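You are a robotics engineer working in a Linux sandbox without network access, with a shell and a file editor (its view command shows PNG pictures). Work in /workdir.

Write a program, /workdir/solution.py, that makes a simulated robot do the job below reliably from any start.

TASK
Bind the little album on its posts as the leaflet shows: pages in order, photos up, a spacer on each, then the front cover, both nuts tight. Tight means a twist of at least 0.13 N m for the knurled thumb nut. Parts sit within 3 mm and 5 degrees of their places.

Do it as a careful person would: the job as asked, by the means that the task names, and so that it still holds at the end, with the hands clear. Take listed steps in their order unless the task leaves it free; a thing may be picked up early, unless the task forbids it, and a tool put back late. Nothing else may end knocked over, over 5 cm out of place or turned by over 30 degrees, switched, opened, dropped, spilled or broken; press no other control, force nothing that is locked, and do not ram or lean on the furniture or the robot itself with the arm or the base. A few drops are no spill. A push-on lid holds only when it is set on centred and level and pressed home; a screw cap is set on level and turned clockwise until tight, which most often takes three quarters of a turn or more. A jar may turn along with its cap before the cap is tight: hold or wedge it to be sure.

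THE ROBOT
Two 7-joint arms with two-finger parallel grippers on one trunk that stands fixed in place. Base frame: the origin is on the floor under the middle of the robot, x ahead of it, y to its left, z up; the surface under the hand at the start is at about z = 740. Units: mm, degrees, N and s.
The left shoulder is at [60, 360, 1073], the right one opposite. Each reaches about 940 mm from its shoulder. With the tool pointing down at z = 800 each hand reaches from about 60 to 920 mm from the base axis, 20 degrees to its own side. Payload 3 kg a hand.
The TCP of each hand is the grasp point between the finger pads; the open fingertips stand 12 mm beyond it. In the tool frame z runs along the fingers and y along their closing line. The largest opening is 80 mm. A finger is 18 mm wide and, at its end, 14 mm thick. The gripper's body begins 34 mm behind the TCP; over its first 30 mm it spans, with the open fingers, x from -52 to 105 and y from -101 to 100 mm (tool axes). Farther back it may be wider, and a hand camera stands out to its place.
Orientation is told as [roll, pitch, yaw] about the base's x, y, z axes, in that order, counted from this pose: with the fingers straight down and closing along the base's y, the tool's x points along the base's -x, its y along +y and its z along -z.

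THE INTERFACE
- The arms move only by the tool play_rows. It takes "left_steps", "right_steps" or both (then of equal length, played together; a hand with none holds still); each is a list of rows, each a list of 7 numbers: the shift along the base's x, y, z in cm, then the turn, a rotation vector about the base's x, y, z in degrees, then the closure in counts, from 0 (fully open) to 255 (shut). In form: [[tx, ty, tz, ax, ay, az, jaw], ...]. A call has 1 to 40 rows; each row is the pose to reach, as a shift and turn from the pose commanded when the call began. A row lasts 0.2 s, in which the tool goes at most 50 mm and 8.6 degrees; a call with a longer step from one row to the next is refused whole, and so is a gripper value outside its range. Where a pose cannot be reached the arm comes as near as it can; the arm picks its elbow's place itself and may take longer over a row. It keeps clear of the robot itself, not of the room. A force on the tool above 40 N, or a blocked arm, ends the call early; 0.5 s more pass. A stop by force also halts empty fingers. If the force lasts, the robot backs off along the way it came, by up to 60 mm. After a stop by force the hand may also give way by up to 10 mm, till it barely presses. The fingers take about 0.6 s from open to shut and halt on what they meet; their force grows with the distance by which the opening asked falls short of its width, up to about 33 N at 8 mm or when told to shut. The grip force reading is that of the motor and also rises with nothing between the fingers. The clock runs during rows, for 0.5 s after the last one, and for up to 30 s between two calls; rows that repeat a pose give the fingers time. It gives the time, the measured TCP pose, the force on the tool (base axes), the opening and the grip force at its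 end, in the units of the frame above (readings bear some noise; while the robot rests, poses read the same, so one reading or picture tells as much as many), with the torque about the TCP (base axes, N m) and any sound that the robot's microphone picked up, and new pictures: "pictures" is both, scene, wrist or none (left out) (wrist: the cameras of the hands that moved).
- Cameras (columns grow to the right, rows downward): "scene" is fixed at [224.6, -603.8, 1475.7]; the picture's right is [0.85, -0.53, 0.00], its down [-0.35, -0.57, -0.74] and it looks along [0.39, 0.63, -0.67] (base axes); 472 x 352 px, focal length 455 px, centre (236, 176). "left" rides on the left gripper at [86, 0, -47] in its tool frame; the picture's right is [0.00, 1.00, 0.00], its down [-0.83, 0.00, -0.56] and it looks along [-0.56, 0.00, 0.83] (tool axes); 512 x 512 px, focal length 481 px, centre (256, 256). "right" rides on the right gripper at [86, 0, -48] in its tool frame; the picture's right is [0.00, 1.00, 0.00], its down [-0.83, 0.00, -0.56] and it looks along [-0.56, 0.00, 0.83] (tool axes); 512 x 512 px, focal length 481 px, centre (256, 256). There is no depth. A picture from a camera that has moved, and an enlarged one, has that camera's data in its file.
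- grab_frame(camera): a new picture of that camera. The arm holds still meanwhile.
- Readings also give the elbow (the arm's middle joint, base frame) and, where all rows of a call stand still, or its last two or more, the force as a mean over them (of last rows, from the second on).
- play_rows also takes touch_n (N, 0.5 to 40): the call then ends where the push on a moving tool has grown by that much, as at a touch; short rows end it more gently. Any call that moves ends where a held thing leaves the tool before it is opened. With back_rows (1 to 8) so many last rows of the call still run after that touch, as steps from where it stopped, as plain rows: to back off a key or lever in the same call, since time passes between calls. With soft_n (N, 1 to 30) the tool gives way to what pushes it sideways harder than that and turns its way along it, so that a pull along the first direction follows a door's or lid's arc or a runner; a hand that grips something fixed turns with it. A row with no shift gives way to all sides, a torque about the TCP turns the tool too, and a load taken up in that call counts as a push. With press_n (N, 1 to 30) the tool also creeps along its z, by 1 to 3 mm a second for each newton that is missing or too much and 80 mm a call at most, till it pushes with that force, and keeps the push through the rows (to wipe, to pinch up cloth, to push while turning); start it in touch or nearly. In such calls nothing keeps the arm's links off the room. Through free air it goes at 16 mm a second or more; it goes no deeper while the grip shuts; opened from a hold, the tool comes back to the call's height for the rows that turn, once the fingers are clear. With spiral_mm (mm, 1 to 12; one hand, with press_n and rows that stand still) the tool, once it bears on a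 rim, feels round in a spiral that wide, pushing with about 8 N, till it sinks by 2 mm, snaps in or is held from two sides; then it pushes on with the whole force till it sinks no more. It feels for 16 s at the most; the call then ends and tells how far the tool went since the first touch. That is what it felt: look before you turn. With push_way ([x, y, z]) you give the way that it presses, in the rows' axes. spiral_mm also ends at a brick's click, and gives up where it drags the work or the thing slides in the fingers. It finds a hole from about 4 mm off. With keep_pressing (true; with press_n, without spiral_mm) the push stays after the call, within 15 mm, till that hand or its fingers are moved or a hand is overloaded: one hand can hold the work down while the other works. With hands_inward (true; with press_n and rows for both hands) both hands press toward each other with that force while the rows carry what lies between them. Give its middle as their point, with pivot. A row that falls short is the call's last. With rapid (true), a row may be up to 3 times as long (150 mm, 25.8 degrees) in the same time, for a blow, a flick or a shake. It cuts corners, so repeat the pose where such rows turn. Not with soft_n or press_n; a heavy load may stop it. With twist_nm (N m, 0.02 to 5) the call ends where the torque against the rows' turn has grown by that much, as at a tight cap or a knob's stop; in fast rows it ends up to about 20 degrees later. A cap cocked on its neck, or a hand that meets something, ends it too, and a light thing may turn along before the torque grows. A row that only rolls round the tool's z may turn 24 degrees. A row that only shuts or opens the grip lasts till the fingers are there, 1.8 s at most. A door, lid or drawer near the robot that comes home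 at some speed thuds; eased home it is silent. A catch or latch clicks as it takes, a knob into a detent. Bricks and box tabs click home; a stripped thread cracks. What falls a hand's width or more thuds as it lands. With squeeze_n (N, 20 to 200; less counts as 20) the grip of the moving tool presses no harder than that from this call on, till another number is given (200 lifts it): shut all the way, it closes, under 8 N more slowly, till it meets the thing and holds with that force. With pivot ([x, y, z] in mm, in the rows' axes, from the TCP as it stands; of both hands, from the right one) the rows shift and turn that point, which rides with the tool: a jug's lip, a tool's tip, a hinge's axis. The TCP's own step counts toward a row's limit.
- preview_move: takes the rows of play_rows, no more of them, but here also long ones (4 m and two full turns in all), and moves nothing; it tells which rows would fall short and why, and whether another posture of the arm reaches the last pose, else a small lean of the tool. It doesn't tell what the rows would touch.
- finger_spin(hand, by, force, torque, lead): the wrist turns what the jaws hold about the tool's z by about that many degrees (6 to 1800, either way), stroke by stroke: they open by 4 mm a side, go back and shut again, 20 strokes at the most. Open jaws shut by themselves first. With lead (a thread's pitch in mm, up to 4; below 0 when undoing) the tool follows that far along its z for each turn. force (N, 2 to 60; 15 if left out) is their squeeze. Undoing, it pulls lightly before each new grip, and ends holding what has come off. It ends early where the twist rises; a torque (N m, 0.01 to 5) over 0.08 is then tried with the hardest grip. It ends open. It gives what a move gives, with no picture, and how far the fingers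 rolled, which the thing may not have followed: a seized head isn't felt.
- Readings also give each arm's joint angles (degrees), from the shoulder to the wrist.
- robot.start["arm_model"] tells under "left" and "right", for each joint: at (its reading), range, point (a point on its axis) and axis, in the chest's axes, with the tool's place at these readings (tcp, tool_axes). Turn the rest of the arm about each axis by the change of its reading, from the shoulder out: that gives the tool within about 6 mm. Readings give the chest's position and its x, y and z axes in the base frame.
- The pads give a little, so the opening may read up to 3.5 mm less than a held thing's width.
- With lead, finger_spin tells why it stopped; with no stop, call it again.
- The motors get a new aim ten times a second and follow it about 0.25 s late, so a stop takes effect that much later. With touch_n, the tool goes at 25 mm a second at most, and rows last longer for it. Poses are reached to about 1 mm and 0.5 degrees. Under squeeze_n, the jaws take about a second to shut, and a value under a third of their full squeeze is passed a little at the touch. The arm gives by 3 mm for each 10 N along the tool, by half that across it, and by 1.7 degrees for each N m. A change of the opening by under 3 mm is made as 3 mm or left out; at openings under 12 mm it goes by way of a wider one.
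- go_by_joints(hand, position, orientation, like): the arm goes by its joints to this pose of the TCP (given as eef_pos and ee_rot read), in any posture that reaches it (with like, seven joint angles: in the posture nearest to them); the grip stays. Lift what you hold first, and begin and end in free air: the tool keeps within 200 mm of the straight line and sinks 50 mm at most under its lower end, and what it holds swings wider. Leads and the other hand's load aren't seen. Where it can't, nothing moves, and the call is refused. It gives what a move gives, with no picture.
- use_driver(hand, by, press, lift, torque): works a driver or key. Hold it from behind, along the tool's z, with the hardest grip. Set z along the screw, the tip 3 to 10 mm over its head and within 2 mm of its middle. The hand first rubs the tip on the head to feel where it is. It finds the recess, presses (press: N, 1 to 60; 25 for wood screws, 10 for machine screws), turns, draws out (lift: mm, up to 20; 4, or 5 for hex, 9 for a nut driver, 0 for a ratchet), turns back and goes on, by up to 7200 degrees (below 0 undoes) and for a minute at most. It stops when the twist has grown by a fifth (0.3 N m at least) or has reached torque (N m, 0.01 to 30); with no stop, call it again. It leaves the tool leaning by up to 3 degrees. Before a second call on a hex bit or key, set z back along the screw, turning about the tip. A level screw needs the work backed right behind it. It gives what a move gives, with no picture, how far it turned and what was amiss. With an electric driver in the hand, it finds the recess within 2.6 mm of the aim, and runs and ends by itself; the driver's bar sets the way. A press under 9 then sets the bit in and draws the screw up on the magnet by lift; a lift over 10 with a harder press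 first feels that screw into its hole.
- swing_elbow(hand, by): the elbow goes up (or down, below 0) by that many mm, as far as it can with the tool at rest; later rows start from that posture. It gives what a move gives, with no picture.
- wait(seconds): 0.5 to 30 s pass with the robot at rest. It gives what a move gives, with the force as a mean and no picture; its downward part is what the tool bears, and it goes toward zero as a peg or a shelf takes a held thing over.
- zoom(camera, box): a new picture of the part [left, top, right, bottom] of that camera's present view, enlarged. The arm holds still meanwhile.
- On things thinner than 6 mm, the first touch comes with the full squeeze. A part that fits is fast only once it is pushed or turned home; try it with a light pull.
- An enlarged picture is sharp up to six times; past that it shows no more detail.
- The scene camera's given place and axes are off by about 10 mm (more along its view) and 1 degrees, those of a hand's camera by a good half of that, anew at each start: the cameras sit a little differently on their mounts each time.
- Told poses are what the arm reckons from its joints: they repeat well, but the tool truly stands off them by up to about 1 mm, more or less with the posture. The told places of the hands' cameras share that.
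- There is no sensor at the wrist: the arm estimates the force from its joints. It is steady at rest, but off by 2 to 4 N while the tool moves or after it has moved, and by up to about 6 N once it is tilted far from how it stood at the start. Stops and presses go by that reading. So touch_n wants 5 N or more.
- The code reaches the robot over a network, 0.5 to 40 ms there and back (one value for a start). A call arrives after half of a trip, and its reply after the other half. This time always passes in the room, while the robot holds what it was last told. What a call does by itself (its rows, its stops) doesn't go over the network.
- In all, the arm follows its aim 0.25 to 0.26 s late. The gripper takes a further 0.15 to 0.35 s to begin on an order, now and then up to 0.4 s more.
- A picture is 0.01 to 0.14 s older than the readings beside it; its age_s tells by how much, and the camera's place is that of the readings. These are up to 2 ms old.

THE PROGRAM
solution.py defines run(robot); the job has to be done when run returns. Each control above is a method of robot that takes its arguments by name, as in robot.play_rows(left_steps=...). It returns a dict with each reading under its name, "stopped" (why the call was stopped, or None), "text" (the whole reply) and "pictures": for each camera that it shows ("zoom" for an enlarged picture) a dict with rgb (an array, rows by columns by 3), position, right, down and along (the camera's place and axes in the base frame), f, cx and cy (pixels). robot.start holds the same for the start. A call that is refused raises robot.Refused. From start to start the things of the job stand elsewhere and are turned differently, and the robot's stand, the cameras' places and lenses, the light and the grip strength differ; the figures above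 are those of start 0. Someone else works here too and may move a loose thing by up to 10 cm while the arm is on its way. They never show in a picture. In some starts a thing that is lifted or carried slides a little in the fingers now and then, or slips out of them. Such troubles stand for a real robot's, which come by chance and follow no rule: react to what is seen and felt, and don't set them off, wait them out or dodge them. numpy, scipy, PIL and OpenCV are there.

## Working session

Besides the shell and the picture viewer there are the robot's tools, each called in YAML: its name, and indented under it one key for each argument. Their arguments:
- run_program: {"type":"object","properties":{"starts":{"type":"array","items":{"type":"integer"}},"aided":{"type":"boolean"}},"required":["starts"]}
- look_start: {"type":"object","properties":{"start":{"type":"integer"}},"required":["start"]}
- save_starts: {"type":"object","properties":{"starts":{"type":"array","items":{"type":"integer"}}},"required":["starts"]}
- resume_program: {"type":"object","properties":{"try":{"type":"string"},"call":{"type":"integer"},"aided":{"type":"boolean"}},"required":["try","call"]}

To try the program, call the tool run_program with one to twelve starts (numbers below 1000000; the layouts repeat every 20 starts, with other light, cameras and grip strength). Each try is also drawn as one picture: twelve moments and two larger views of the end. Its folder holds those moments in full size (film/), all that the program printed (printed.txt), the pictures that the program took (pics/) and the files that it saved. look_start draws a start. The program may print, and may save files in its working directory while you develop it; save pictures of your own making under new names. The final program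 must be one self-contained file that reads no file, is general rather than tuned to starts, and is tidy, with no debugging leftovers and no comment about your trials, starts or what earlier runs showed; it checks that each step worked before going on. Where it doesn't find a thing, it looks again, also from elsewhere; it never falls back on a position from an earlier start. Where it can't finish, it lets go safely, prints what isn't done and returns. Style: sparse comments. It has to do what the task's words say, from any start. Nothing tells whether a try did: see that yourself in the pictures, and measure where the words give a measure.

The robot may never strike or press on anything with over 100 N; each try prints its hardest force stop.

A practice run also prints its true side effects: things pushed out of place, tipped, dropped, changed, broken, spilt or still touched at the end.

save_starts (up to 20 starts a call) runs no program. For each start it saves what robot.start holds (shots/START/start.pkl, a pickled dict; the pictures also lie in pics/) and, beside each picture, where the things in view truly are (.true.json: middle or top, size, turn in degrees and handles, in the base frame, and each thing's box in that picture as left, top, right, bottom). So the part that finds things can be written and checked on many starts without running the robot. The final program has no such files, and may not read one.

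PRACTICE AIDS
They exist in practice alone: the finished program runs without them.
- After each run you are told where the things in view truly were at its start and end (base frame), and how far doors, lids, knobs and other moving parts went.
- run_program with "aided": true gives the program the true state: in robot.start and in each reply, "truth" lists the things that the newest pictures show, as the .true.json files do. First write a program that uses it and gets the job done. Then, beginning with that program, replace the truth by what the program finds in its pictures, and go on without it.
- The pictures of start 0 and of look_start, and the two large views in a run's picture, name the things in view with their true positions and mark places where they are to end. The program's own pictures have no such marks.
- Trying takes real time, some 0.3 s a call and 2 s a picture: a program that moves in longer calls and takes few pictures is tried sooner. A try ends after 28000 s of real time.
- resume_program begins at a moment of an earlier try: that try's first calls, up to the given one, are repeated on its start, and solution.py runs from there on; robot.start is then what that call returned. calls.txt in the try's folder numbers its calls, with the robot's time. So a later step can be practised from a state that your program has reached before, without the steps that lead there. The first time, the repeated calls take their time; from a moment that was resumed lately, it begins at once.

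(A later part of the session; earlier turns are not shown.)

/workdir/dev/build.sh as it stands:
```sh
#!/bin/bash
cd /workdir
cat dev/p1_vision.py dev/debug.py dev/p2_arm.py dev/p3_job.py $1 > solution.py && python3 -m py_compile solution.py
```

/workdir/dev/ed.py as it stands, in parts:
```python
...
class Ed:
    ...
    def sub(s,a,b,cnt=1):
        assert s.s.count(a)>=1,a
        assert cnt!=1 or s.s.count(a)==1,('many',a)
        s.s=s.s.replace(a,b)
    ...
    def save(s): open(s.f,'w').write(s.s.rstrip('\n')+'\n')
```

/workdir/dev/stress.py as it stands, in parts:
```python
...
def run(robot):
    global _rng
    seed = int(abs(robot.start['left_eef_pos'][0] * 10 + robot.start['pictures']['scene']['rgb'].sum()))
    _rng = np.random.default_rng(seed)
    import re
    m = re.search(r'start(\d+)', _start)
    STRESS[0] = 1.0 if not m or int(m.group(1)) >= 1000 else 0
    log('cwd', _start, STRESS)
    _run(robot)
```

```bash
cd /workdir; sed -n 1,480p dev/p3_job.py
```

```text
BOARD_Z, REST_HIGH, JIG_HIGH = 754.0, 10.0, 12.0
PITCH, TIGHT = 0.8, 0.13
EASY = 6.0
COUNTS = {**dict.fromkeys(PAGES + ('cover', 'back'), 1), 'spacer': 5, 'nut': 2}
NAMES = {'cover': 'front cover', 'back': 'back cover', 'spacer': 'spacer', 'nut': 'nut'}


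class Trouble(Exception):
    pass


class Part:
    def __init__(self, kind, T):
        self.kind, self.T, self.sure = kind, T, False

    def grasp(self, G):
        """The tool's pose for a grip. Where the part slopes across its width, the hand stays upright."""
        return upright(self.T, self.kind) @ G


def upright(T, kind):
    """A part's pose, rolled level about its length and lowered to its lower edge."""
    slope = np.arctan2(T[2, 1], T[2, 2])
    return moved(T @ pose(R=turn([1, 0, 0], -np.degrees(slope))), -abs(np.sin(slope)) * width_of(kind) / 2 * UP)


def name_of(kind):
    return NAMES.get(kind.split()[0], kind.split()[0] + ' page')


def level(T, z=None):
    return pose([T[0, 3], T[1, 3], T[2, 3] if z is None else z], turn(UP, heading(T)))


def slab(T, x, y, z, step=4.0):
    """Points all over a rectangle of a frame."""
    gx, gy = (np.linspace(a, b, int((b - a) / step) + 2) for a, b in (x, y))
    return apply(T, np.stack(np.meshgrid(gx, gy, [z]), -1).reshape(-1, 3))


def shape_of(part):
    a, b = length_of(part.kind) / 2, width_of(part.kind) / 2
    top = thickness_of(part.kind)
    photos = [slab(part.T, (-70, 70), (-26, 7), top + PHOTO)] if part.kind in PAGES else []
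    return np.concatenate([slab(part.T, (-a, a), (-b, b), z) for z in (0, top)] + photos)


def room_under(tool, narrow, wide, points, floor):
    """How far the hand could sink before it meets points or floor, the jaws anywhere between two widths."""
    Q = apply(inv(tool), points)
    a, b = narrow / 2, wide / 2
    boxes = [(-52, 105, -101, 101, -34)]
    for half, y0, y1, z in ((9, a, b + 14, TIPS), (13, a + 2, b + 32, -8)):
        boxes += [(-half, half, y0, y1, z), (-half, half, -y1, -y0, z)]
    room = np.inf
    for x0, x1, y0, y1, z in boxes:
        under = (Q[:, 0] > x0 - 2) & (Q[:, 0] < x1 + 2) & (Q[:, 1] > y0 - 2) & (Q[:, 1] < y1 + 2)
        corners = apply(tool, [(x, y, z) for x in (x0, x1) for y in (y0, y1)])
        room = min(room, Q[under, 2].min(initial=np.inf) - z, corners[:, 2].min() - floor)
    return room


def grip_pose(kind, along, spin, lean, cant, under):
    """The tool in a part's frame. It leans about its closing line and cants about the part's length."""
    R = turn([1, 0, 0], cant) @ turn(UP, spin) @ turn([0, 1, 0], lean) @ DOWN
    t = thickness_of(kind)
    return pose(np.array([along, 0, t / 2]) - (TIPS - under - t / 2) * R[:, 2], R)


@functools.cache
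def grips_for(kind):
    """All ways to hold a part, the plainest first, as (cost, tool in the part's frame, whether it is deep)."""
    if kind == 'nut':
        options = [(0, spin, lean, 0, under, 0.4 * (-under - 2)) for spin in range(0, 360, 15)
                   for lean in (0, 8, -8, 16, -16) for under in (-2, -4)]
    else:
        depths = {8: 0, 6: 1, 4: 2.5, 2: 4, 0.5: 6, -0.6: 8}
        alongs = (0, 17, -17, 54, -54) if kind == 'spacer' else (0, 15, -15, 30, -30, 45, -45, 58, -58)
        options = [(along, spin, lean, cant, under, depths[under]) for along in alongs for spin in (0, 180)
                   for lean in (0, 6, -6, 12, -12, 18, -18, 26, -26) for cant in (0, 2.5, -2.5, 5, -5) for under in depths
                   if under - width_of(kind) / 2 * np.sin(np.radians(abs(cant))) > -0.7]
    grips = []
    for along, spin, lean, cant, under, cost in options:
        G = grip_pose(kind, along, spin, lean, cant, under)
        in_view = LENGTH / 2 - along * G[0, 0]
        cost += 0.03 * abs(along) + 0.12 * abs(lean) + 0.5 * abs(cant) + 0.08 * max(0, 55 - in_view)
        grips.append((cost, G, kind == 'nut' or under > 1))
    return sorted(grips, key=lambda grip: grip[0])


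class Job:
    def __init__(self, robot):
        self.robot = robot
        self.arms = [Arm(robot, hand) for hand in ('right', 'left')]
        self.parts, self.rests = [], []
        self.album, self.height = None, thickness_of('back')
        self.active, self.target, self.held = None, None, None
        self.stack, self.twists, self.doubt = ['back'], {}, False

    # Moving

    def move(self, arm, *targets, **options):
        stop = arm.go(*targets, **options)
        if stop:
            raise Trouble(f'the {arm.hand} arm stopped: {stop[:110]}')

    def travel(self, arm, T, **options):
        """Goes to a pose over the top of everything on the board, with the other arm out of the way."""
        if self.active is not arm:
            for other in self.arms:
                if other is not arm:
                    self.park(other)
            self.active = arm
        self.cross(arm, T, **options)

    def cross(self, arm, T, **options):
        high = arm.floor + 95
        way = [moved(X, (high - X[2, 3]) * UP) for X in (arm.aim, T) if X[2, 3] < high]
        stop = arm.go(*way, T, **options)
        if stop and stop != SHORT:
            raise Trouble(f'the {arm.hand} arm stopped: {stop[:110]}')

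    def park(self, arm):
        T = pose([430, 470 * arm.side, 1060], attitude(0))
        if np.abs(arm.aim - T).max() > 0.1:
            self.cross(arm, T)

    def home_in(self, arm, target, holes, close):
        """Comes down to a pose, and again with a corrected aim while the holes (tool frame) are off."""
        aim = target
        for _ in range(5):
            self.move(arm, moved(aim, 6 * UP), speed=10, hold=0)
            self.move(arm, aim, speed=3)
            miss = np.linalg.norm((apply(arm.tool, holes) - apply(target, holes))[:, :2], axis=1).max()
            if miss < close:
                break
            aim = aim @ twist(0.5 * untwist(inv(arm.tool) @ target))
        log('  home', _, miss)

    # Looking

    def overview(self, arm, x, y):
        self.travel(arm, pose([x, y, 1130], attitude(0, (0, 12))))
        view = arm.look()
        dump('over', view)
        if arm.grey is None:
            arm.grey = view.grey
        return view

    def sightings(self, view, kinds, centre, half, floor):
        found = []
        for kind in kinds:
            z = floor + (0 if kind == 'nut' else REST_HIGH)
            for score, T in spot_parts(view, kind, centre, half, z, COUNTS[kind] + 1, 2.0 if kind == 'nut' else 3.0):
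                if kind == 'nut':
                    T, fit = fit_part([view], kind, T, (6, 6, 1, 0.1, 0.1, 0.1), (5, 3, 1.5, 1.0))
                else:
                    T, fit = fit_part([view], kind, T, (8, 8, 8, 3, 3, 8), (7, 4, 2.5, 1.6, 1.0))
                if score > 0.55 and fit > 0.6 and not (kind == 'nut' and self.behind_post(view, T)):
                    found.append((score + fit, Part(kind, T)))
        return found

    def behind_post(self, view, T):
        """Whether a spot is seen in line with the tip of a post."""
        if self.album is None:
            return False
        tips = self.post_tips(self.album)
        return np.linalg.norm(view.hit(view.px(apply(T, [0, 0, NUT_H / 2])), tips[0, 2] - 4) - tips, axis=1).min() < 16

    def note(self, sightings):
        """Takes the best sightings as the loose parts. A part that was not seen is still reckoned where it was."""
        fresh = [part for _, part in sorted(sightings, key=lambda s: (s[1].kind == 'nut', -s[0]))]
        old, self.parts = self.parts, []
        for part in fresh + old:
            others = self.parts + [Part('back', self.album)] if self.album is not None else self.parts
            taken = False
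            for other in others:
                x, y, _ = np.abs(apply(inv(other.T), part.T[:3, 3]))
                if part.kind == 'nut' or other.kind == 'back':
                    taken |= x < length_of(other.kind) / 2 + 5 and y < width_of(other.kind) / 2 + 5
                elif other.kind == part.kind:
                    taken |= x < 60 and y < width_of(other.kind) / 2 + 5 and abs(other.T[:3, 0] @ part.T[:3, 0]) > 0.97
            have = sum(other.kind.split()[0] == part.kind.split()[0] for other in self.parts)
            if not taken and have + self.stack.count(part.kind.split()[0]) < COUNTS[part.kind.split()[0]]:
                self.parts.append(part)

    def survey(self, shift=(0, 0)):
        """Looks over the whole board for the parts that are still loose."""
        right, left = self.arms
        kinds = [kind for kind in COUNTS if self.stack.count(kind) < COUNTS[kind]] + ['back'] * (self.album is None)
        spots = [(left, 520, 200), (right, 520, -360), (right, 520, -80)]
        if self.album is not None:
            x, y = self.album[:2, 3] + [-130, 0]
            spots = [(left, x, y + 270), (left if y > -50 else right, x, y), (right, x, y - 270)]
        found = []
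        for arm, x, y in spots:
            view = self.overview(arm, x + shift[0], y + shift[1])
            found += self.sightings(view, kinds, view.hit(view.c + [0, -30], arm.floor), 270, arm.floor)
        backs = [s for s in found if s[1].kind == 'back']
        if backs:
            self.album = level(max(backs, key=lambda s: s[0])[1].T, BOARD_Z + JIG_HIGH)
        self.note([s for s in found if s[1].kind != 'back'])
        log('parts', [(p.kind, *p.T[:3, 3].round().astype(int).tolist()) for p in self.parts])

    def read_leaflet(self, arm):
        x, y = self.album[:2, 3]
        for back, aside in ((60, 0), (90, -50), (90, 50), (20, 0)):
            self.travel(arm, arm.within_reach(pose([x - back, y + aside, 1120], attitude(0, (0, -20)))))
            view = arm.look()
            dump('leaflet', view, album=self.album)
            order = page_order(view, self.album[:3, 3] + [210, 0, 0])
            if order:
                return order
        raise Trouble('the leaflet could not be read')

    def calibrate(self, arm):
        """Finds how the camera sits on the hand, and the board's height, by looking at the parts from several sides."""
        pages = [part for part in self.parts if width_of(part.kind) > 30]
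        page = min(pages, key=lambda part: np.linalg.norm(part.T[:2, 3] - [620, 250 * arm.side]))
        x, y = page.T[:2, 3]
        own = -90 * arm.side
        views = []
        for yaw, back, high, pitch in ((0, -55, 170, 25), (0, -5, 140, 0), (-0.7 * own, 10, 135, 0), (own, 15, 135, 0)):
            self.travel(arm, pose([x, y, arm.floor + high] + attitude(yaw)[:, 0] * back, attitude(yaw, (0, pitch))), hold=2)
            views.append(arm.look())
        seen = []
        for view in views:
            for part in self.parts:
                if part.kind != 'nut' and view.shows(view.px(apply(part.T, outline(part.kind)[0]))).mean() > 0.45:
                    T, fit = fit_part([view], part.kind, part.T, (12, 12, 8, 1.5, 1.5, 3), COARSE, (35, 35, 15, 0, 0, 4))
                    if fit > 0.75:
                        seen.append((part, part_edges(view, part.kind, T, 0.7)))
        parts = list({part: 0 for part, _ in seen})

        def place(part, x):
            i = 6 + 4 * parts.index(part)
            return pose(part.T[:3, 3] + x[i:i + 3], turn(UP, heading(part.T) + x[i + 3]))

        def residuals(x):
            for view in views:
                view.set_fix(twist(x[:6]))
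            return np.concatenate([e.misfit(place(part, x)) for part, e in seen]), np.concatenate([e.w for _, e in seen])

        sigma = np.r_[8, 8, 8, 1, 1, 1, [20, 20, 20, 5] * len(parts)]
        x0 = solve(residuals, np.zeros(len(sigma)), sigma, 30, 4)[0]
        x, spread = solve(lambda v: residuals(x0 + v), -x0, sigma, 1.2)
        x = x + x0
        r = residuals(x)[0]
        arm.fix = twist(x[:6])
        arm.floor = np.median([place(part, x)[2, 3] for part in parts]) - REST_HIGH
        log('calib', arm.hand, x[:6], spread[:3], np.median(np.abs(r)), len(seen), arm.floor)
        self.feel_board(arm, page)

    def feel_board(self, arm, page):
        """Feels the board with the fingertips beside a page, and corrects the camera's height by that."""
        arm.jaw = arm.counts(80)
        if not self.locate(arm, page):
            return
        flip = 180 * (arm.side * page.T[1, 0] > 0)
        T = level(page.T, arm.floor) @ grip_pose(page.kind, 0, flip, 0, 0, 0)
        if not arm.reaches(T) or room_under(T, 80, 80, self.obstacles(arm, page), arm.floor - 8) < 6:
            return
        felt = []
        for _ in range(4):
            self.move(arm, moved(T, 18 * UP), moved(T, 5 * UP), speed=10)
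            if arm.go(moved(T, -7 * UP), speed=1, touch_n=6):
                felt.append(arm.tool[2, 3] - TIPS - 0.4 - arm.floor)
            if len(felt) > 1 and abs(felt[-1] - felt[-2]) < 0.6:
                error = np.mean(felt[-2:])
                arm.fix = pose(-error * MOUNT[arm.hand][2, :3]) @ arm.fix
                arm.floor += error
                break
        log('  felt', np.array(felt), arm.floor)
        self.move(arm, moved(T, 30 * UP), speed=10)

    def find_posts(self, arm):
        """Measures the album by its posts, with the hand turned as it is when it brings a part."""
        def stand(yaw, eye):
            R = attitude(yaw)
            return arm.within_reach(pose(eye - R @ (MOUNT[arm.hand] @ arm.fix)[:3, 3], R))

        def look(T):
            self.travel(arm, T, hold=2)
            view = arm.look()
            dump('posts', view)
            return view

        def fit_posts(views, T, reaches):
            return refine(lambda X, reach: [post_edges(v, X, self.height, reach) for v in views], T,
                          (5, 5, 0.01, 0.01, 0.01, 2), reaches)

        T = level(self.album, arm.floor + JIG_HIGH)
        if all(other.album is None for other in self.arms):
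            view = look(stand(0, T[:3, 3] + [-95, 0, 175]))
            T = fit_part([view], 'back', T, (12, 12, 0.1, 0.01, 0.01, 3), COARSE, (30, 30, 0, 0, 0, 5))[0]
            T = max((fit_posts([view], T @ pose(R=turn(UP, a)), (3, 1.6, 1.0)) for a in (0, 180)), key=lambda f: f[1])[0]
        end = arm.side * np.sign(T[1, 0])
        for away in (88, 100, 76):
            stands = [stand(heading(T) + 90 + 90 * end, apply(T, [end * away, y, POST_TOP + 97])) for y in (22, -18)]
            if tilt(stands[0]) > 24:
                return
            found, fit = fit_posts([look(X) for X in stands], T, (5, 3, 1.6, 1.0, 0.7))
            log('album', arm.hand, found[:3, 3], heading(found), fit, tilt(stands[0]))
            if fit > 0.4:
                self.album = arm.album = found
                return
        raise Trouble('the posts are not in sight')

    def locate(self, arm, part, reaches=COARSE):
        """Looks at a part from where the arm is, and says whether it lies about where it was."""
        view = arm.look()
        dump('loc_' + part.kind, view, T=part.T)
        if part.kind == 'nut':
            T, fit = fit_part([view], 'nut', level(part.T), (8, 8, 0.1, 0.1, 0.1, 0.1), reaches, (35, 35, 0, 0, 0, 0))
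        else:
            T, fit = fit_part([view], part.kind, part.T, (8, 8, 5, 3, 3, 8), reaches, (35, 35, 8, 0, 0, 25))
        log('  loc', part.kind, T[:3, 3], heading(T), tilt(T), fit)
        if fit > 0.55:
            part.T = level(T) if tilt(T) < 2.5 else T
            for rest in self.rests:
                if rest.kind == part.kind and not rest.sure and np.linalg.norm(rest.T[:3, 3] - T[:3, 3]) < 8:
                    rest.T, rest.sure = level(T), True
        return fit > 0.55

    def in_hand(self, arm, part):
        """The pose of the held part in the tool's frame."""
        kind, name = part.kind, name_of(part.kind)
        if abs(arm.width + 1.0 - width_of(kind)) > 3.5:
            raise Trouble(f'the {name} is not in the fingers')
        view = arm.look()
        dump('held_' + kind, view, H=self.held)
        T, fit = fit_held(view, kind, self.held)
        slide = untwist(inv(view.tool @ self.held) @ T)
        log('  held', slide, fit, arm.width)
        if fit > 0.35:
            self.held = inv(view.tool) @ T
            if np.abs(slide)[[0, 4]].max() > 10:
                raise Trouble(f'the {name} slid in the fingers')
        elif kind != 'nut':
            raise Trouble(f'the {name} is not seen well in the fingers')
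        return self.held

    # Planning

    def obstacles(self, arm, skip=None):
        """Points on the album, the loose parts, their rests and the space where the leaflet stands."""
        A = level(self.album, arm.floor + JIG_HIGH)
        points = [slab(A, (-83, 83), (-38, 38), 4), slab(A, (-74, 74), (-29, 29), self.height)]
        points += [slab(A, (x - 3, x + 3), (17, 23), POST_TOP) for x in (-HOLE_X, HOLE_X)]
        points += [shape_of(part) for part in self.parts if part is not skip]
        for rest in self.rests:
            y = 13 if rest.kind == 'spacer' else 21
            points += [slab(level(rest.T, arm.floor), (x - 4, x + 4), (-y, y), REST_HIGH) for x in (-35, 35)]
        points += [slab(pose(A[:3, 3] + [165, 0, 0], turn([0, 1, 0], -63)), (-10, 280), (-270, 270), 0, 12)]
        return np.concatenate(points)

    def seats(self, arm, kind, post=None):
        """The poses in which a part may end on the stack."""
        if kind == 'nut':
            return [arm.album @ pose([post, hole_y('back'), POST_TOP - 5], turn(UP, a)) for a in range(0, 360, 30)]
        return [arm.album @ pose([0, hole_y('back') - hole_y(kind), self.height], turn(UP, a))
                for a in ((0, 180) if kind == 'spacer' else (0,))]

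    @staticmethod
    def strain(arm, T):
        """How awkward a tool pose is; infinite out of reach."""
        if not arm.reaches(T):
            return np.inf
        stretch, roll = arm.posture(T)
        return 0.004 * max(0, -T[1, 3] * arm.side) + 0.004 * abs(roll - 45) + 0.01 * max(0, stretch - 680)

    def best_seat(self, arm, seats, G, start):
        """The cost of the best seat and its number. The camera is to be on the arm's own side."""
        costs = []
        for T in seats:
            X = T @ G
            turned = 1 - arm.side * X[1, 0]
            if len(seats) > 2 or turned < 1:
                costs.append(self.strain(arm, X) + turned + 0.6 * (1 - X[:3, 0] @ start[:3, 0]))
            else:
                costs.append(np.inf)
        return min(costs), int(np.argmin(costs))

    def plan(self, part, post=None, bound=np.inf, direct=True, arms=None, skip=None):
        """The best (cost, arm, grip) that takes a part, and if direct also brings it to the album."""
        best = (bound, None, None)
        size, frame = width_of(part.kind), part.grasp(np.eye(4))
        for arm in arms or self.arms:
            if direct and (arm.album is None or abs(part.T[2, 1]) > 0.06):
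                continue
            points = self.obstacles(arm, skip or part)
            points = points[np.linalg.norm(points - part.T[:3, 3], axis=1) < 230]
            seats = self.seats(arm, part.kind, post) if direct else None
            for cost, G, deep in grips_for(part.kind):
                if cost >= best[0]:
                    break
                T = frame @ G
                cost += self.strain(arm, T) if deep or not direct else np.inf
                if cost < best[0] and direct:
                    cost += self.best_seat(arm, seats, G, T)[0]
                if cost < best[0] and room_under(T, size + 4, size + 12, points, arm.floor) > 0.3:
                    best = (cost, arm, G)
        return best

    def places(self, arm, part):
        """The poses in which a part can lie on a free pair of rests."""
        others = [shape_of(other) for other in self.parts if other is not part]
        rests = [rest for rest in self.rests if rest.sure and width_of(rest.kind) >= width_of(part.kind) and
                 all(np.any(np.abs(apply(inv(rest.T), P))[:, :2] > [80, width_of(part.kind) / 2 + 22], axis=1).all()
                     for P in others)]
        return [level(rest.T, arm.floor + REST_HIGH) @ pose(R=turn(UP, flip)) for rest in rests for flip in (0, 180)]

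    def relay(self, part, bound):
        """The best (cost, arm, grip, place) that brings a part to free rests, from where it can go to the album."""
        best = (bound, None, None, None)
        size = width_of(part.kind)
        for arm in self.arms:
            taking, _, G = self.plan(part, bound=best[0] - 3, direct=False, arms=[arm])
            points = self.obstacles(arm, part)
            for T in self.places(arm, part) if G is not None else ():
                cost = 3 + taking + self.strain(arm, T @ G) + 0.004 * np.linalg.norm(T[:3, 3] - part.T[:3, 3])
                cost += 0.3 * (1 - T[:3, 0] @ part.T[:3, 0])
                if cost < best[0] and room_under(T @ G, size + 4, size + 10, points, arm.floor) > 0.3:
                    onward, other, _ = self.plan(Part(part.kind, T), bound=best[0] - cost, skip=part)
                    if other:
                        best = (cost + onward, arm, G, T)
        return best

    def straddle(self, part):
        """An arm and a pose, in the part's frame, from which the farther finger can draw the end of a far part in."""
        size = width_of(part.kind)
        arm = min(self.arms, key=lambda arm: np.linalg.norm(arm.shoulder - part.T[:3, 3]))
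        points = self.obstacles(arm, part)
        for skew in (0, 10, -10, 15, -15, 20, -20):
            span = size / np.cos(np.radians(skew)) + 18 * abs(np.tan(np.radians(skew)))
            for _, G, _ in grips_for(part.kind):
                if abs(G[2, 1]) < 0.05 and (abs(G[0, 3]) > 40 or part.kind == 'nut'):
                    T = part.grasp(pose(G[:3, 3], turn(UP, skew) @ G[:3, :3]))
                    way = T[:3, 1] * np.sign(T[:3, 1] @ (arm.shoulder - T[:3, 3]))
                    T = moved(T, (38 - span / 2) * way)
                    if arm.reaches(T) and room_under(T, size + 4, 80, points, arm.floor) > 0.5:
                        return arm, inv(part.grasp(np.eye(4))) @ T
        return None, None

    # Handling

    def approach(self, arm, part, G, opening):
        """Brings the open fingers down around a part. Stays above it, and says so, if it lies otherwise than planned."""
        name, planned, self.target = name_of(part.kind), part.T, part
        arm.jaw = arm.counts(opening)
        self.travel(arm, arm.within_reach(moved(part.grasp(G), 100 * UP + 6 * part.grasp(G)[:3, 0])))
        for height in (20, 0):
            if not self.locate(arm, part):
                raise Trouble(f'the {name} is not where it was')
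            T = part.grasp(G)
            if not arm.reaches(T, -3) or np.abs(untwist(inv(planned) @ part.T)).max() > 4:
                return False
            if height:
                self.move(arm, moved(T, height * UP))
        T = moved(T, max(0, 0.3 - room_under(T, opening, opening, np.empty((0, 3)), arm.floor)) * UP)
        if arm.go(T, speed=6, touch_n=8) and arm.tool[2, 3] > T[2, 3] + 2.5:
            raise Trouble(f'the fingers met something beside the {name}')
        return True

    def draw_in(self, arm, part):
        way = arm.aim[:3, 1] * [1, 1, 0] * np.sign(arm.aim[:3, 1] @ (arm.shoulder - arm.aim[:3, 3]))
        arm.go(moved(arm.aim, 14 * way), speed=3, touch_n=10)
        arm.set_jaw(width_of(part.kind) + 6)
        arm.set_jaw(80)
        self.move(arm, moved(arm.aim, 15 * UP), arm.within_reach(moved(arm.aim, 100 * UP)), speed=20)
        if not self.locate(arm, part):
            raise Trouble(f'the {name_of(part.kind)} is not where it was drawn to')

    def pick(self, arm, part):
        """Shuts the fingers on a part and lifts it."""
        arm.set_jaw(0, 5)
        self.held = inv(arm.tool) @ part.T
        self.in_hand(arm, part)
```

```bash
cd /workdir; sed -n '481,$p' dev/p3_job.py
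```

```text
        self.move(arm, moved(arm.aim, 12 * UP), speed=6, hold=0)

    def let_go(self, arm, kind):
        arm.set_jaw(width_of(kind) + 10)
        self.held = None
        self.move(arm, moved(arm.aim, 15 * UP), moved(arm.aim, 75 * UP), speed=25)

    def carry(self, arm, part, T):
        """Brings the tool with a held part to a pose, as low over the board as the things on it allow."""
        points, shape, size = self.obstacles(arm, part), shape_of(Part(part.kind, self.held)), width_of(part.kind)
        path = [arm.aim] + arm.line(arm.aim, T, 14, 7)
        need = []
        for X in path:
            P = apply(X, shape)
            near = cKDTree(P[:, :2]).query(points[:, :2], distance_upper_bound=16)[0] < np.inf
            need.append(max(points[near, 2].max(initial=arm.floor + REST_HIGH) + 13 - P[:, 2].min(),
                            6 - room_under(X, size, size, points, arm.floor), 0))
        i = np.arange(len(path))
        lifts = (np.minimum(need, 110) - 12 * np.abs(i[:, None] - i)).max(1)
        path = [moved(X, lift * UP) for X, lift in zip(path, lifts)]
        stop = arm.play(arm.line(arm.aim, path[0], 14) + path[1:] + arm.line(path[-1], T, 14) + [T])
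        if stop:
            raise Trouble(f'the {arm.hand} arm stopped: {stop[:110]}')

    def set_down(self, arm, part, T, look=True):
        def resting():
            X = arm.tool @ self.held
            if tilt(self.held) > 30:
                return inv(arm.tool) @ level(X, shape_of(Part(part.kind, X))[:, 2].min())
            return inv(arm.tool) @ upright(X, part.kind) if abs(self.held[2, 1]) > 0.11 else self.held

        self.carry(arm, part, moved(T, 15 * UP) @ inv(resting()))
        if look:
            self.in_hand(arm, part)
        end = moved(T, 0.5 * UP) @ inv(resting())
        room = room_under(end, width_of(part.kind), width_of(part.kind) + 10, self.obstacles(arm, part), arm.floor)
        arm.go(moved(end, np.clip(0.5 - room, 0, 15) * UP), speed=4, touch_n=6)
        part.T = T
        self.let_go(arm, part.kind)

    def thread(self, arm, part):
        """Lowers a held page, spacer or cover over both posts and lets it go just above the stack."""
        kind = part.kind
        seats = self.seats(arm, kind)
        seat = seats[self.best_seat(arm, seats, inv(self.held), arm.aim)[1]]
        tips = moved(seat, (POST_TOP - self.height) * UP)
        holes = [(x, hole_y(kind), 0) for x in (-HOLE_X, HOLE_X)]
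        self.carry(arm, part, moved(tips, 14 * UP) @ inv(self.held))
        for aside in (0, 0, 1.5, -1.5):
            H = self.in_hand(arm, part)
            self.home_in(arm, tips @ pose([aside, 0, 2.5]) @ inv(H), apply(H, holes), 0.45)
            under = arm.album[2, 3] + self.height + PHOTO * (kind == 'spacer')
            drop = max(0, 1.0 - room_under(seat @ inv(H), width_of(kind), width_of(kind) + 10, self.post_tips(arm.album), under))
            way = POST_TOP + 2.5 - self.height - drop
            start = arm.aim
            stop = arm.go(moved(start, -min(way, 10) * UP), speed=2.5, touch_n=8)
            slid = np.abs(apply(self.in_hand(arm, part), holes) - apply(H, holes)).max()
            log('  enter', stop and stop[:60], slid, drop, arm.force)
            if not stop and slid < 2:
                stop = way > 10 and arm.go(moved(start, -way * UP), speed=5, touch_n=12)
                left = (arm.tool @ self.held)[2, 3] - seat[2, 3]
                log('  down', stop and stop[:60], left, arm.force)
                if left < drop + 4:
                    break
            self.move(arm, moved(start, 10 * UP), speed=8)
        else:
            self.doubt = True
            raise Trouble(f'the {name_of(kind)} does not go on the posts')
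        part.T = seat
        self.let_go(arm, kind)

    @staticmethod
    def post_tips(album):
        return apply(album, [(x, hole_y('back'), POST_TOP) for x in (-HOLE_X, HOLE_X)])

    def settle(self, part):
        """Checks that a part lies flat on the stack. One that hangs on the posts is pushed down at its higher end."""
        kind = part.kind
        arm = self.active if self.active.album is not None else next(arm for arm in self.arms if arm.album is not None)
        seat = max(self.seats(arm, kind), key=lambda T: T[:3, 0] @ part.T[:3, 0])
        R = attitude(heading(seat) + 90 + 90 * arm.side * np.sign(seat[1, 0]))
        above = arm.within_reach(pose(apply(seat, [0, 0, 90]), R))
        for pushes in range(4):
            if pushes or arm is not self.active or np.linalg.norm((arm.aim - above)[:3, 3]) > 80:
                arm.jaw = arm.counts(80)
                self.travel(arm, above)
            view = arm.look()
            dump('seat_' + kind, view, T=seat)
            T, fit = max((fit_part([view], kind, X, (2, 2, 3, 2, 2, 2), FINE, (2, 2, 8, 8, 6, 1)) for X in (seat, part.T)),
                         key=lambda found: found[1])
            off = untwist(inv(seat) @ T)
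            log('  seat', off, fit)
            if fit < 0.4 or np.abs(off[[0, 1, 5]]).max() > 3:
                break
            part.T = T
            if off[2] < 3.5 + pushes and np.abs(off[3:]).max() < 3 + pushes:
                return
            spot = apply(T, [np.clip(1000 * T[2, 0], -30, 30), hole_y(kind), thickness_of(kind)])
            R = arm.within_reach(pose(spot, R))[:3, :3]
            touch = pose(spot - TIPS * R[:, 2], R)
            depth = room_under(touch, 0, 0, self.post_tips(arm.album), seat[2, 3] + thickness_of(kind) - 1.5)
            arm.set_jaw(0)
            self.move(arm, moved(touch, 40 * UP), moved(touch, 8 * UP), speed=20)
            arm.go(moved(touch, -depth * UP), speed=2, touch_n=7)
            self.move(arm, moved(touch, 60 * UP), speed=20)
        raise Trouble(f'the {name_of(kind)} is not seen flat on the stack')

    def set_nut(self, arm, part, post):
        seats = self.seats(arm, 'nut', post)
        seat = seats[self.best_seat(arm, seats, inv(self.held), arm.aim)[1]]
        tip = moved(seat, 5 * UP)
        self.carry(arm, part, moved(tip, 14 * UP) @ inv(self.held))
        for _ in range(3):
            H = self.in_hand(arm, part)
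            self.home_in(arm, moved(tip, 2.5 * UP) @ inv(H), H[None, :3, 3], 0.3)
            start = arm.aim
            stop = arm.go(moved(start, -10 * UP), speed=1.5, touch_n=6)
            depth = tip[2, 3] - (arm.tool @ H)[2, 3]
            log('  nut on', stop and stop[:60], depth, arm.force)
            if depth > 3:
                break
            self.move(arm, moved(start, 10 * UP), speed=8)
        else:
            self.doubt = True
            raise Trouble('the nut does not go on its post')
        part.T = arm.tool @ self.held
        arm.set_jaw(2 * NUT_R + 12)
        self.held = None

    def nut_on_post(self, arm, T, hand):
        """Looks at a nut on its post from just above it. `hand` is the tool's pose in the nut's frame."""
        arm.set_jaw(2 * NUT_R + 12, 1)
        self.travel(arm, moved(T @ hand, 30 * UP), speed=25)
        view = arm.look()
        dump('nutpost', view, T=T)
        found, fit = fit_part([view], 'nut', T, (0.5, 0.5, 4, 0.5, 0.5, 0.1), (5, 3, 1.5, 1.0), (1, 1, 6, 0, 0, 0))
        log('  nut at', apply(inv(arm.album), found[:3, 3]), fit)
        if fit < 0.5 or np.linalg.norm((found - T)[:2, 3]) > 3:
            raise Trouble('the nut is not on its post')
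        T = pose(found[:3, 3])
        self.move(arm, T @ hand, speed=8)
        return T

    def turner(self, post):
        """The arm that turns the nut on a post with the least lean, its grip in mid-stroke, and half the stroke."""
        arms = sorted((arm for arm in self.arms if arm.album is not None), key=lambda arm: arm is not self.active)
        for lean, half in ((0, 75), (0, 60), (0, 45), (3, 45), (6, 45), (9, 40), (12, 40), (15, 30), (18, 30), (24, 20)):
            for arm in arms:
                p = apply(arm.album, [post, hole_y('back'), self.height])
                for yaw in sorted(range(-180, 180, 10), key=lambda yaw: abs(wrap(yaw + 27 * arm.side))):
                    for G in (grip_pose('nut', 0, yaw, signed, 0, -3.5) for signed in (lean, -lean)):
                        if all(arm.reaches(pose(p, turn(UP, a)) @ G, 3) for a in np.linspace(-half, half, 7)):
                            return arm, G, half
        raise Trouble('the nut is out of reach')

    @staticmethod
    @staticmethod
    @staticmethod
    def stroke(arm, T, G, half, shut=True, feel=False):
        """Goes back round a nut, grips it and turns clockwise. Feeling, it gives the twist and opening at each step."""
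        def arc(start, end, step):
            return [T @ pose(R=turn(UP, a)) @ G for a in np.linspace(start, end, int(abs(end - start) / step) + 2)]

        step = 240 / (12 + tilt(G))
        arm.jaw = arm.counts(2 * NUT_R + 10)
        stop = arm.play([arm.aim] + arc(heading(inv(T) @ arm.aim @ inv(G)), half, step)[1:], rapid=True)
        if shut and not stop:
            arm.jaw = arm.counts(0)
        readings = []
        for rows in [[X] for X in arc(half, -half, 3)] if feel else [arc(half, -half, step)]:
            stop = stop or arm.play(rows, rapid=True)
            readings.append((arm.reply[arm.hand + '_torque'][2], arm.width))
        log('    stroke', half, arm.width, arm.force, arm.reply[arm.hand + '_grip_force'], arm.reply['t'], *(np.array(readings).T if feel else ()))
        if stop:
            raise Trouble(f'the {arm.hand} arm stopped: {stop[:110]}')
        if shut and abs(arm.width + 1.5 - 2 * NUT_R) > 3:
            raise Trouble('the nut is not in the fingers')
        return np.array(readings).T

    def tighten(self, nut, post):
        """Runs a nut down and turns on till the pads slip round it. Notes the twist that it then holds against."""
        arm, G, half = self.turner(post)
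        log('  strokes', arm.hand, half, G[:3, 0], G[:3, 2])
        advance, end = PITCH * half / 180, pose(R=turn(UP, -half)) @ G
        T = pose(np.r_[apply(arm.album, [post, hole_y('back'), 0])[:2], nut.T[2, 3]])
        last = np.inf
        while True:
            nut.T = T = self.nut_on_post(arm, T, end)
            gap = T[2, 3] - arm.album[2, 3] - self.height - 0.4
            if gap < 0.8 or gap > last - 0.5:
                break
            last = gap
            for _ in range(int(min(gap, 3.2) / advance) + 1):
                self.stroke(arm, T, G, half)
                T = moved(T, -advance * UP)
        if gap > 3:
            raise Trouble('the nut does not run down its post')
        # The twist is noisy, so many readings are set against those of the empty hand. Those count at which the
        # knurl spreads the slipping jaws.
        idle = self.stroke(arm, T, G, min(half, 40), shut=False, feel=True)[0]
        bearing, slips = [], 0
        for _ in range(12):
            for _ in range(1 if slips else int(0.7 / advance) + 1):
                self.stroke(arm, T, G, half)
            twists, widths = self.stroke(arm, T, G, min(half, 30), feel=True)[:, 1:]
            if (np.diff(widths) > 0).any() and (np.diff(widths) < 0).any():
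                slips += 1
                bearing += list(twists[np.gradient(widths) > 0] - idle.mean())
                doubt = idle.std() * np.sqrt(1 / len(bearing) + 1 / len(idle))
                log('  twist', np.mean(bearing), doubt, len(bearing))
                if slips == 5 or np.mean(bearing) - 1.5 * doubt > TIGHT:
                    self.twists[post] = np.mean(bearing)
                    return self.let_go(arm, 'nut')
        raise Trouble('the nut does not get tight')

    def stand_up(self, nut):
        """Takes a nut that lies on its side, turns it most of the way upright and lets it tip onto its face."""
        centre, axis = apply(nut.T, NUT_H / 2 * UP), nut.T[:3, 2]
        options = []
        for arm in self.arms:
            points = self.obstacles(arm, nut)
            for flip, lean, aside in itertools.product((0, 180), (18, 12, 6), (0, 12, -12)):
                R = turn(UP, np.degrees(np.arctan2(axis[1], axis[0])) + flip + aside) @ turn([0, 1, 0], -lean) @ DOWN
                T = pose(centre - 7.5 * R[:, 2], R)
                if room_under(T, 20, 30, points, arm.floor) > 0.3:
                    options.append((self.strain(arm, T) - 0.1 * lean + 0.1 * abs(aside), arm, T))
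        cost, arm, grip = min(options, key=lambda option: option[0], default=(np.inf, None, None))
        if cost == np.inf:
            raise Trouble('the nut lies on its side out of reach')
        points, options = self.obstacles(arm, nut), []
        for x, y, yaw in itertools.product((-110, -80), range(-120, 121, 40), range(0, 360, 30)):
            R = turn(UP, yaw) @ turn([0, 1, 0], 36) @ DOWN
            T = pose(level(self.album, arm.floor)[:3, 3] + [x, y, 12] - 7.5 * R[:, 2], R)
            if np.linalg.norm((points - T[:3, 3])[:, :2], axis=1).min() > 22:
                lift = max(0, 0.5 - room_under(T, 18, 30, points, arm.floor))
                options.append((self.strain(arm, T) + lift + 0.5 * (1 - R[:, 1] @ grip[:3, 1]), moved(T, lift * UP)))
        cost, end = min(options, key=lambda option: option[0], default=(np.inf, None))
        log('stand up', arm.hand, grip[:3, 3], grip[:3, 2], cost, end if end is None else end[:3, 3])
        if cost == np.inf:
            raise Trouble('there is no room to stand the nut up')
        self.target, arm.jaw = nut, arm.counts(30)
        self.travel(arm, moved(grip, 40 * UP))
        T, fit = fit_part([arm.look()], 'nut', nut.T, (3, 3, 3, 5, 5, 0.1), COARSE[1:])
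        if fit < 0.4:
            raise Trouble('the nut is not where it was')
        arm.go(moved(grip, (apply(T, NUT_H / 2 * UP) - centre) * [1, 1, 0]), speed=6, touch_n=8)
        arm.set_jaw(0, 5)
        if abs(arm.width + 1.5 - 2 * NUT_R) > 3:
            raise Trouble('the nut is not in the fingers')
        self.held = inv(arm.tool) @ T
        self.carry(arm, nut, moved(end, 10 * UP))
        arm.go(end, speed=4, touch_n=6)
        nut.T = pose(apply(end, 7.5 * UP) * [1, 1, 0] + arm.floor * UP)
        self.let_go(arm, 'nut')
        if not self.search(nut, None):
            raise Trouble('the nut is not where it was stood up')

    def fetch(self, kind, post=None):
        """Picks a part of this kind so that it can go to the album, after drawing it in or handing it on if need be."""
        for _ in range(12):
            parts = [part for part in self.parts if part.kind == kind]
            if not parts:
                raise Trouble(f'no {name_of(kind)} is in sight')
            if kind == 'nut':
                parts = [part for part in parts if tilt(part.T) < 15] or parts[:1]
                if tilt(parts[0].T) >= 15:
                    self.stand_up(parts[0])
                    continue
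            cost, arm, G, place, part = 25, None, None, None, min(parts, key=lambda part: part.T[0, 3])
            for other in parts:
                option = self.plan(other, post, cost)
                if option[1]:
                    (cost, arm, G), part = option, other
            for other in parts if cost > EASY and kind != 'nut' else ():
                option = self.relay(other, cost)
                if option[1]:
                    (cost, arm, G, place), part = option, other
            if arm is None:
                arm, G = self.straddle(part)
                if arm is None:
                    raise Trouble(f'the {name_of(kind)} is out of reach')
                log(kind, arm.hand, 'draw in', cost, G[:3, 3], G[:3, 2], G[:3, 1])
                if self.approach(arm, part, G, 80):
                    self.draw_in(arm, part)
                continue
            log(kind, arm.hand, 'relay %s' % place[:2, 3] if place is not None else '', cost, G[:3, 3], G[:3, 2], 't', arm.reply['t'])
            if self.approach(arm, part, G, width_of(kind) + 12):
                self.pick(arm, part)
                if place is None:
                    return arm, part
                self.set_down(arm, part, place)
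        raise Trouble(f'the {name_of(kind)} could not be picked up')

    # Recovering

    def put_back(self, arm, part):
        """Lays a held part on the nearest free rests, or else where it was taken from."""
        here = arm.tool @ self.held
        if np.linalg.norm((here - self.album)[:2, 3]) < 110:
            self.move(arm, moved(arm.aim, max(0, self.album[2, 3] + POST_TOP + 14 - here[2, 3]) * UP), speed=8)
        places = [T for T in self.places(arm, part) if part.kind != 'nut' and arm.reaches(T @ inv(self.held))]
        T = min(places, default=level(part.T),
                key=lambda T: np.linalg.norm((T - here)[:3, 3]) + 150 * (1 - T[:3, 0] @ here[:3, 0]))
        self.set_down(arm, part, T, look=False)

    def free_hand(self):
        """Leaves the working hand empty, open and above everything. Says whether a part was laid down."""
        arm, part, laid = self.active, self.target, False
        if self.held is not None:
            arm.set_jaw(0, 3)
        if self.held is not None and arm.width > 2.5:
            with contextlib.suppress(Trouble):
                self.put_back(arm, part)
                laid = True
        if self.held is not None:
            part.T = level(arm.tool @ self.held, arm.floor)
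            self.held = None
        if part is not None and arm.width < width_of(part.kind) + 8:
            arm.set_jaw(width_of(part.kind) + 10)
        arm.go(arm.within_reach(moved(arm.aim, max(0, arm.floor + 110 - arm.aim[2, 3]) * UP)), speed=15)
        return laid

    def look_round(self, spot):
        """Three pictures of a spot on the board, from different sides."""
        arm = min(self.arms, key=lambda arm: np.linalg.norm(arm.shoulder[:2] - spot[:2]) - 40 * (arm is self.active))
        arm.jaw = arm.counts(80)
        views = []
        for yaw in (0, -60, 60):
            R = attitude(yaw)
            self.travel(arm, arm.within_reach(pose([spot[0], spot[1], arm.floor + 230] + 60 * R[:, 0], R)), hold=2)
            views.append(arm.look())
            dump('round', views[-1], spot=spot)
        return arm, views

    def guesses(self, views, kind, around, floor):
        """Rough poses of a part that may lie anyhow near a place, as (score, face, pose)."""
        for face in (kind, UNDERSIDE[kind]) if kind in UNDERSIDE else (kind,):
            seeds = [T for _, T in spot_parts(views[0], face, around[:3, 3], 150, floor + 5, 4, 3.0, 0.12)]
            for seed in seeds + [around]:
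                if kind != 'nut':
                    for score, T in hunt(views, face, level(seed, floor + 30), (35, 35, 32, 55, 45, 180), 12000, 4):
                        yield score, face, T
                    continue
                for score, T in hunt(views, face, level(seed, floor + 30), (30, 30, 32, 0, 0, 0), 4000, 2):
                    yield score, face, T
                    for angle in range(0, 180, 20):
                        yield score, face, T @ pose(NUT_H / 2 * UP, turn(UP, angle) @ turn([0, 1, 0], 90)) @ pose(-NUT_H / 2 * UP)

    def search(self, part, post):
        """Looks for a part in any pose around where it was last known. Says whether it was found."""
        arm, views = self.look_round(part.T[:3, 3])
        kind = part.kind.split()[0]
        known = [other.T[:3, 3] for other in self.parts if other is not part and other.kind == kind]
        known += [tip for x, tip in zip((-HOLE_X, HOLE_X), self.post_tips(self.album)) if kind == 'nut' and x != post]

        def fresh(T):
            x, y, z = apply(inv(self.album), T[:3, 3])
            buried = abs(x) < 60 and abs(y) < 26 and z < self.height - 3.5
            return not buried and all(np.linalg.norm(T[:3, 3] - p) > 14 for p in known)

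        best = (0.0, None, None)
        for score, face, T in self.guesses(views, kind, part.T, arm.floor):
            if score > 0.4 and score + 1 > best[0] and fresh(T):
                T, fit = fit_part(views, face, T, (8, 8, 8, 8, 8, 8), COARSE[kind == 'nut':])
                if fit > 0.45 and score + fit > best[0] and fresh(T):
                    best = (score + fit, face, T)
        if best[1]:
            part.kind, part.T = best[1:]
            if kind == 'nut' and tilt(part.T) < 15:
                part.T = pose(apply(part.T, NUT_H / 2 * UP) - NUT_H / 2 * UP)
            log('  found', part.kind, part.T[:3, 3], heading(part.T), tilt(part.T), best[0])
        return best[1] is not None

    def on_posts(self, part, post):
        """Whether a part's holes are round the posts."""
        xs = (post,) if part.kind == 'nut' else (-HOLE_X, HOLE_X)
        holes = apply(inv(self.album) @ part.T, [(0 if part.kind == 'nut' else x, hole_y(part.kind), 0) for x in xs])
        off = np.abs(holes[np.argsort(holes[:, 0])] - [(x, hole_y('back'), 0) for x in xs])
        facing = part.kind in ('spacer', 'nut') or part.T[:3, 0] @ self.album[:3, 0] > 0
        return facing and off[:, :2].max() < 3 and off[:, 2].max() < POST_TOP - 1.5

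    def recover(self, kind, post, attempt):
        """Finds out where things are after a mishap. Gives the part if it has come to sit on the posts."""
        laid, part = self.free_hand(), self.target
        if self.doubt:
            self.doubt = False
            self.find_posts(self.active)
        if laid:
            return None
        if part is not None and self.search(part, post):
            if part.kind == kind and self.on_posts(part, post):
                return part
            if attempt < 3:
                return None
        elif part is not None:
            self.parts.remove(part)
        self.survey([(0, 0), (60, 70), (-60, -70)][attempt % 3])
        return None

    # The job

    def bring(self, kind, post):
        self.target = None
        arm, part = self.fetch(kind, post)
        if kind == 'nut':
            self.set_nut(arm, part, post)
        else:
            self.thread(arm, part)
        return part

    def add(self, kind, post=None):
        """Puts the next part on the posts, and tries again after a mishap."""
        for attempt in range(10):
            try:
                part = attempt and self.recover(kind, post, attempt) or self.bring(kind, post)
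                if kind == 'nut':
                    self.tighten(part, post)
                else:
                    self.settle(part)
                break
            except Trouble as trouble:
                print(f'Trying again: {trouble}.')
                log('TROUBLE', trouble)
                postmortem(self)
        else:
            raise Trouble(f'the {name_of(kind)} could not be put on')
        self.parts.remove(part)
        self.stack.append(kind)
        self.height += thickness_of(kind) * (kind != 'nut')
        self.target = None
        return part

    def bind(self):
        for shift in ((0, 0), (80, 70), (-80, -70)):
            self.survey(shift)
            if self.album is not None and len(self.parts) > 8:
                break
        else:
            raise Trouble('the album or its parts are not in sight')
        near, far = sorted(self.arms, key=lambda arm: np.linalg.norm(arm.shoulder - self.album[:3, 3]))
        pages = self.read_leaflet(self.arms[0])
        self.pages = pages  # DEV
        for arm in self.arms:
            self.calibrate(arm)
        self.survey()
        self.rests = [Part(part.kind, level(part.T, near.floor + REST_HIGH)) for part in self.parts if part.kind != 'nut']
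        for arm in (near, far):
            self.find_posts(arm)
        for kind in [kind for page in pages for kind in (page, 'spacer')] + ['cover']:
            self.add(kind)
        first = self.add('nut', -HOLE_X)
        self.add('nut', HOLE_X)
        self.tighten(first, -HOLE_X)


def run(robot):
    job = Job(robot)
    try:
        job.bind()
        print('The album is bound; the nuts hold against', ' and '.join(f'{t:.2f}' for t in job.twists.values()), 'N m.')
        if min(job.twists.values()) < TIGHT:
            print(f'Not sure: a nut was turned till the hardest grip slipped, but its twist read under {TIGHT} N m.')
    except (Trouble, robot.Refused) as trouble:
        missing = [name_of(kind) for kind in COUNTS for _ in range(COUNTS[kind] - job.stack.count(kind))]
        print(f'Not done: {trouble}. Still to go on: {", ".join(missing) or "nothing"}.')
        log('FAIL', trouble)
        if job.active:
            job.free_hand()
    for arm in job.arms:
        with contextlib.suppress(Trouble):
            job.park(arm)
```

```bash
cd /workdir; python3 - <<'E'
import sys
sys.path.insert(0,'dev')
from ed import Ed
e=Ed('p3_job.py'); e.sub("    @staticmethod\n    @staticmethod\n    @staticmethod\n","    @staticmethod\n"); e.save()
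e=Ed('stress.py'); e.sub("STRESS[0] = 1.0 if not m or int(m.group(1)) >= 1000 else 0","STRESS[0] = float(int(m.group(1)) >= 1000 if m else seed % 5 < 3)"); e.save()
E
cat dev/ed.py; dev/build.sh dev/stress.py; nproc; free -g; df -h /workdir | tail -1; du -sh runs
```

```text
import re
class Ed:
    def __init__(s,f): s.f='/workdir/dev/'+f; s.s=open(s.f).read()
    def sub(s,a,b,cnt=1):
        assert s.s.count(a)>=1,a
        assert cnt!=1 or s.s.count(a)==1,('many',a)
        s.s=s.s.replace(a,b)
    def method(s,name,new):
        m=re.search(r'    def %s\(.*?(?=\n    def |\n    @|\n    # [A-Z]\w+\n|\n\ndef |\n\nclass |\Z)'%name,s.s,re.S); assert m,name
        s.s=s.s[:m.start()]+(new.strip('\n')+'\n' if new.strip() else '')+s.s[m.end()+(not new.strip()):]
    def func(s,name,new):
        m=re.search(r'^def %s\(.*?(?=\n\n\n|\Z)'%name,s.s,re.S|re.M); assert m,name
        s.s=s.s[:m.start()]+new.strip('\n')+s.s[m.end():]
    def save(s): open(s.f,'w').write(s.s.rstrip('\n')+'\n')
2
               total        used        free      shared  buff/cache   available
Mem:               3           0           3           0           0           3
Swap:              0           0           0
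/dev/vda        252G  4.7G   77G   6% /
3.3G	runs
```

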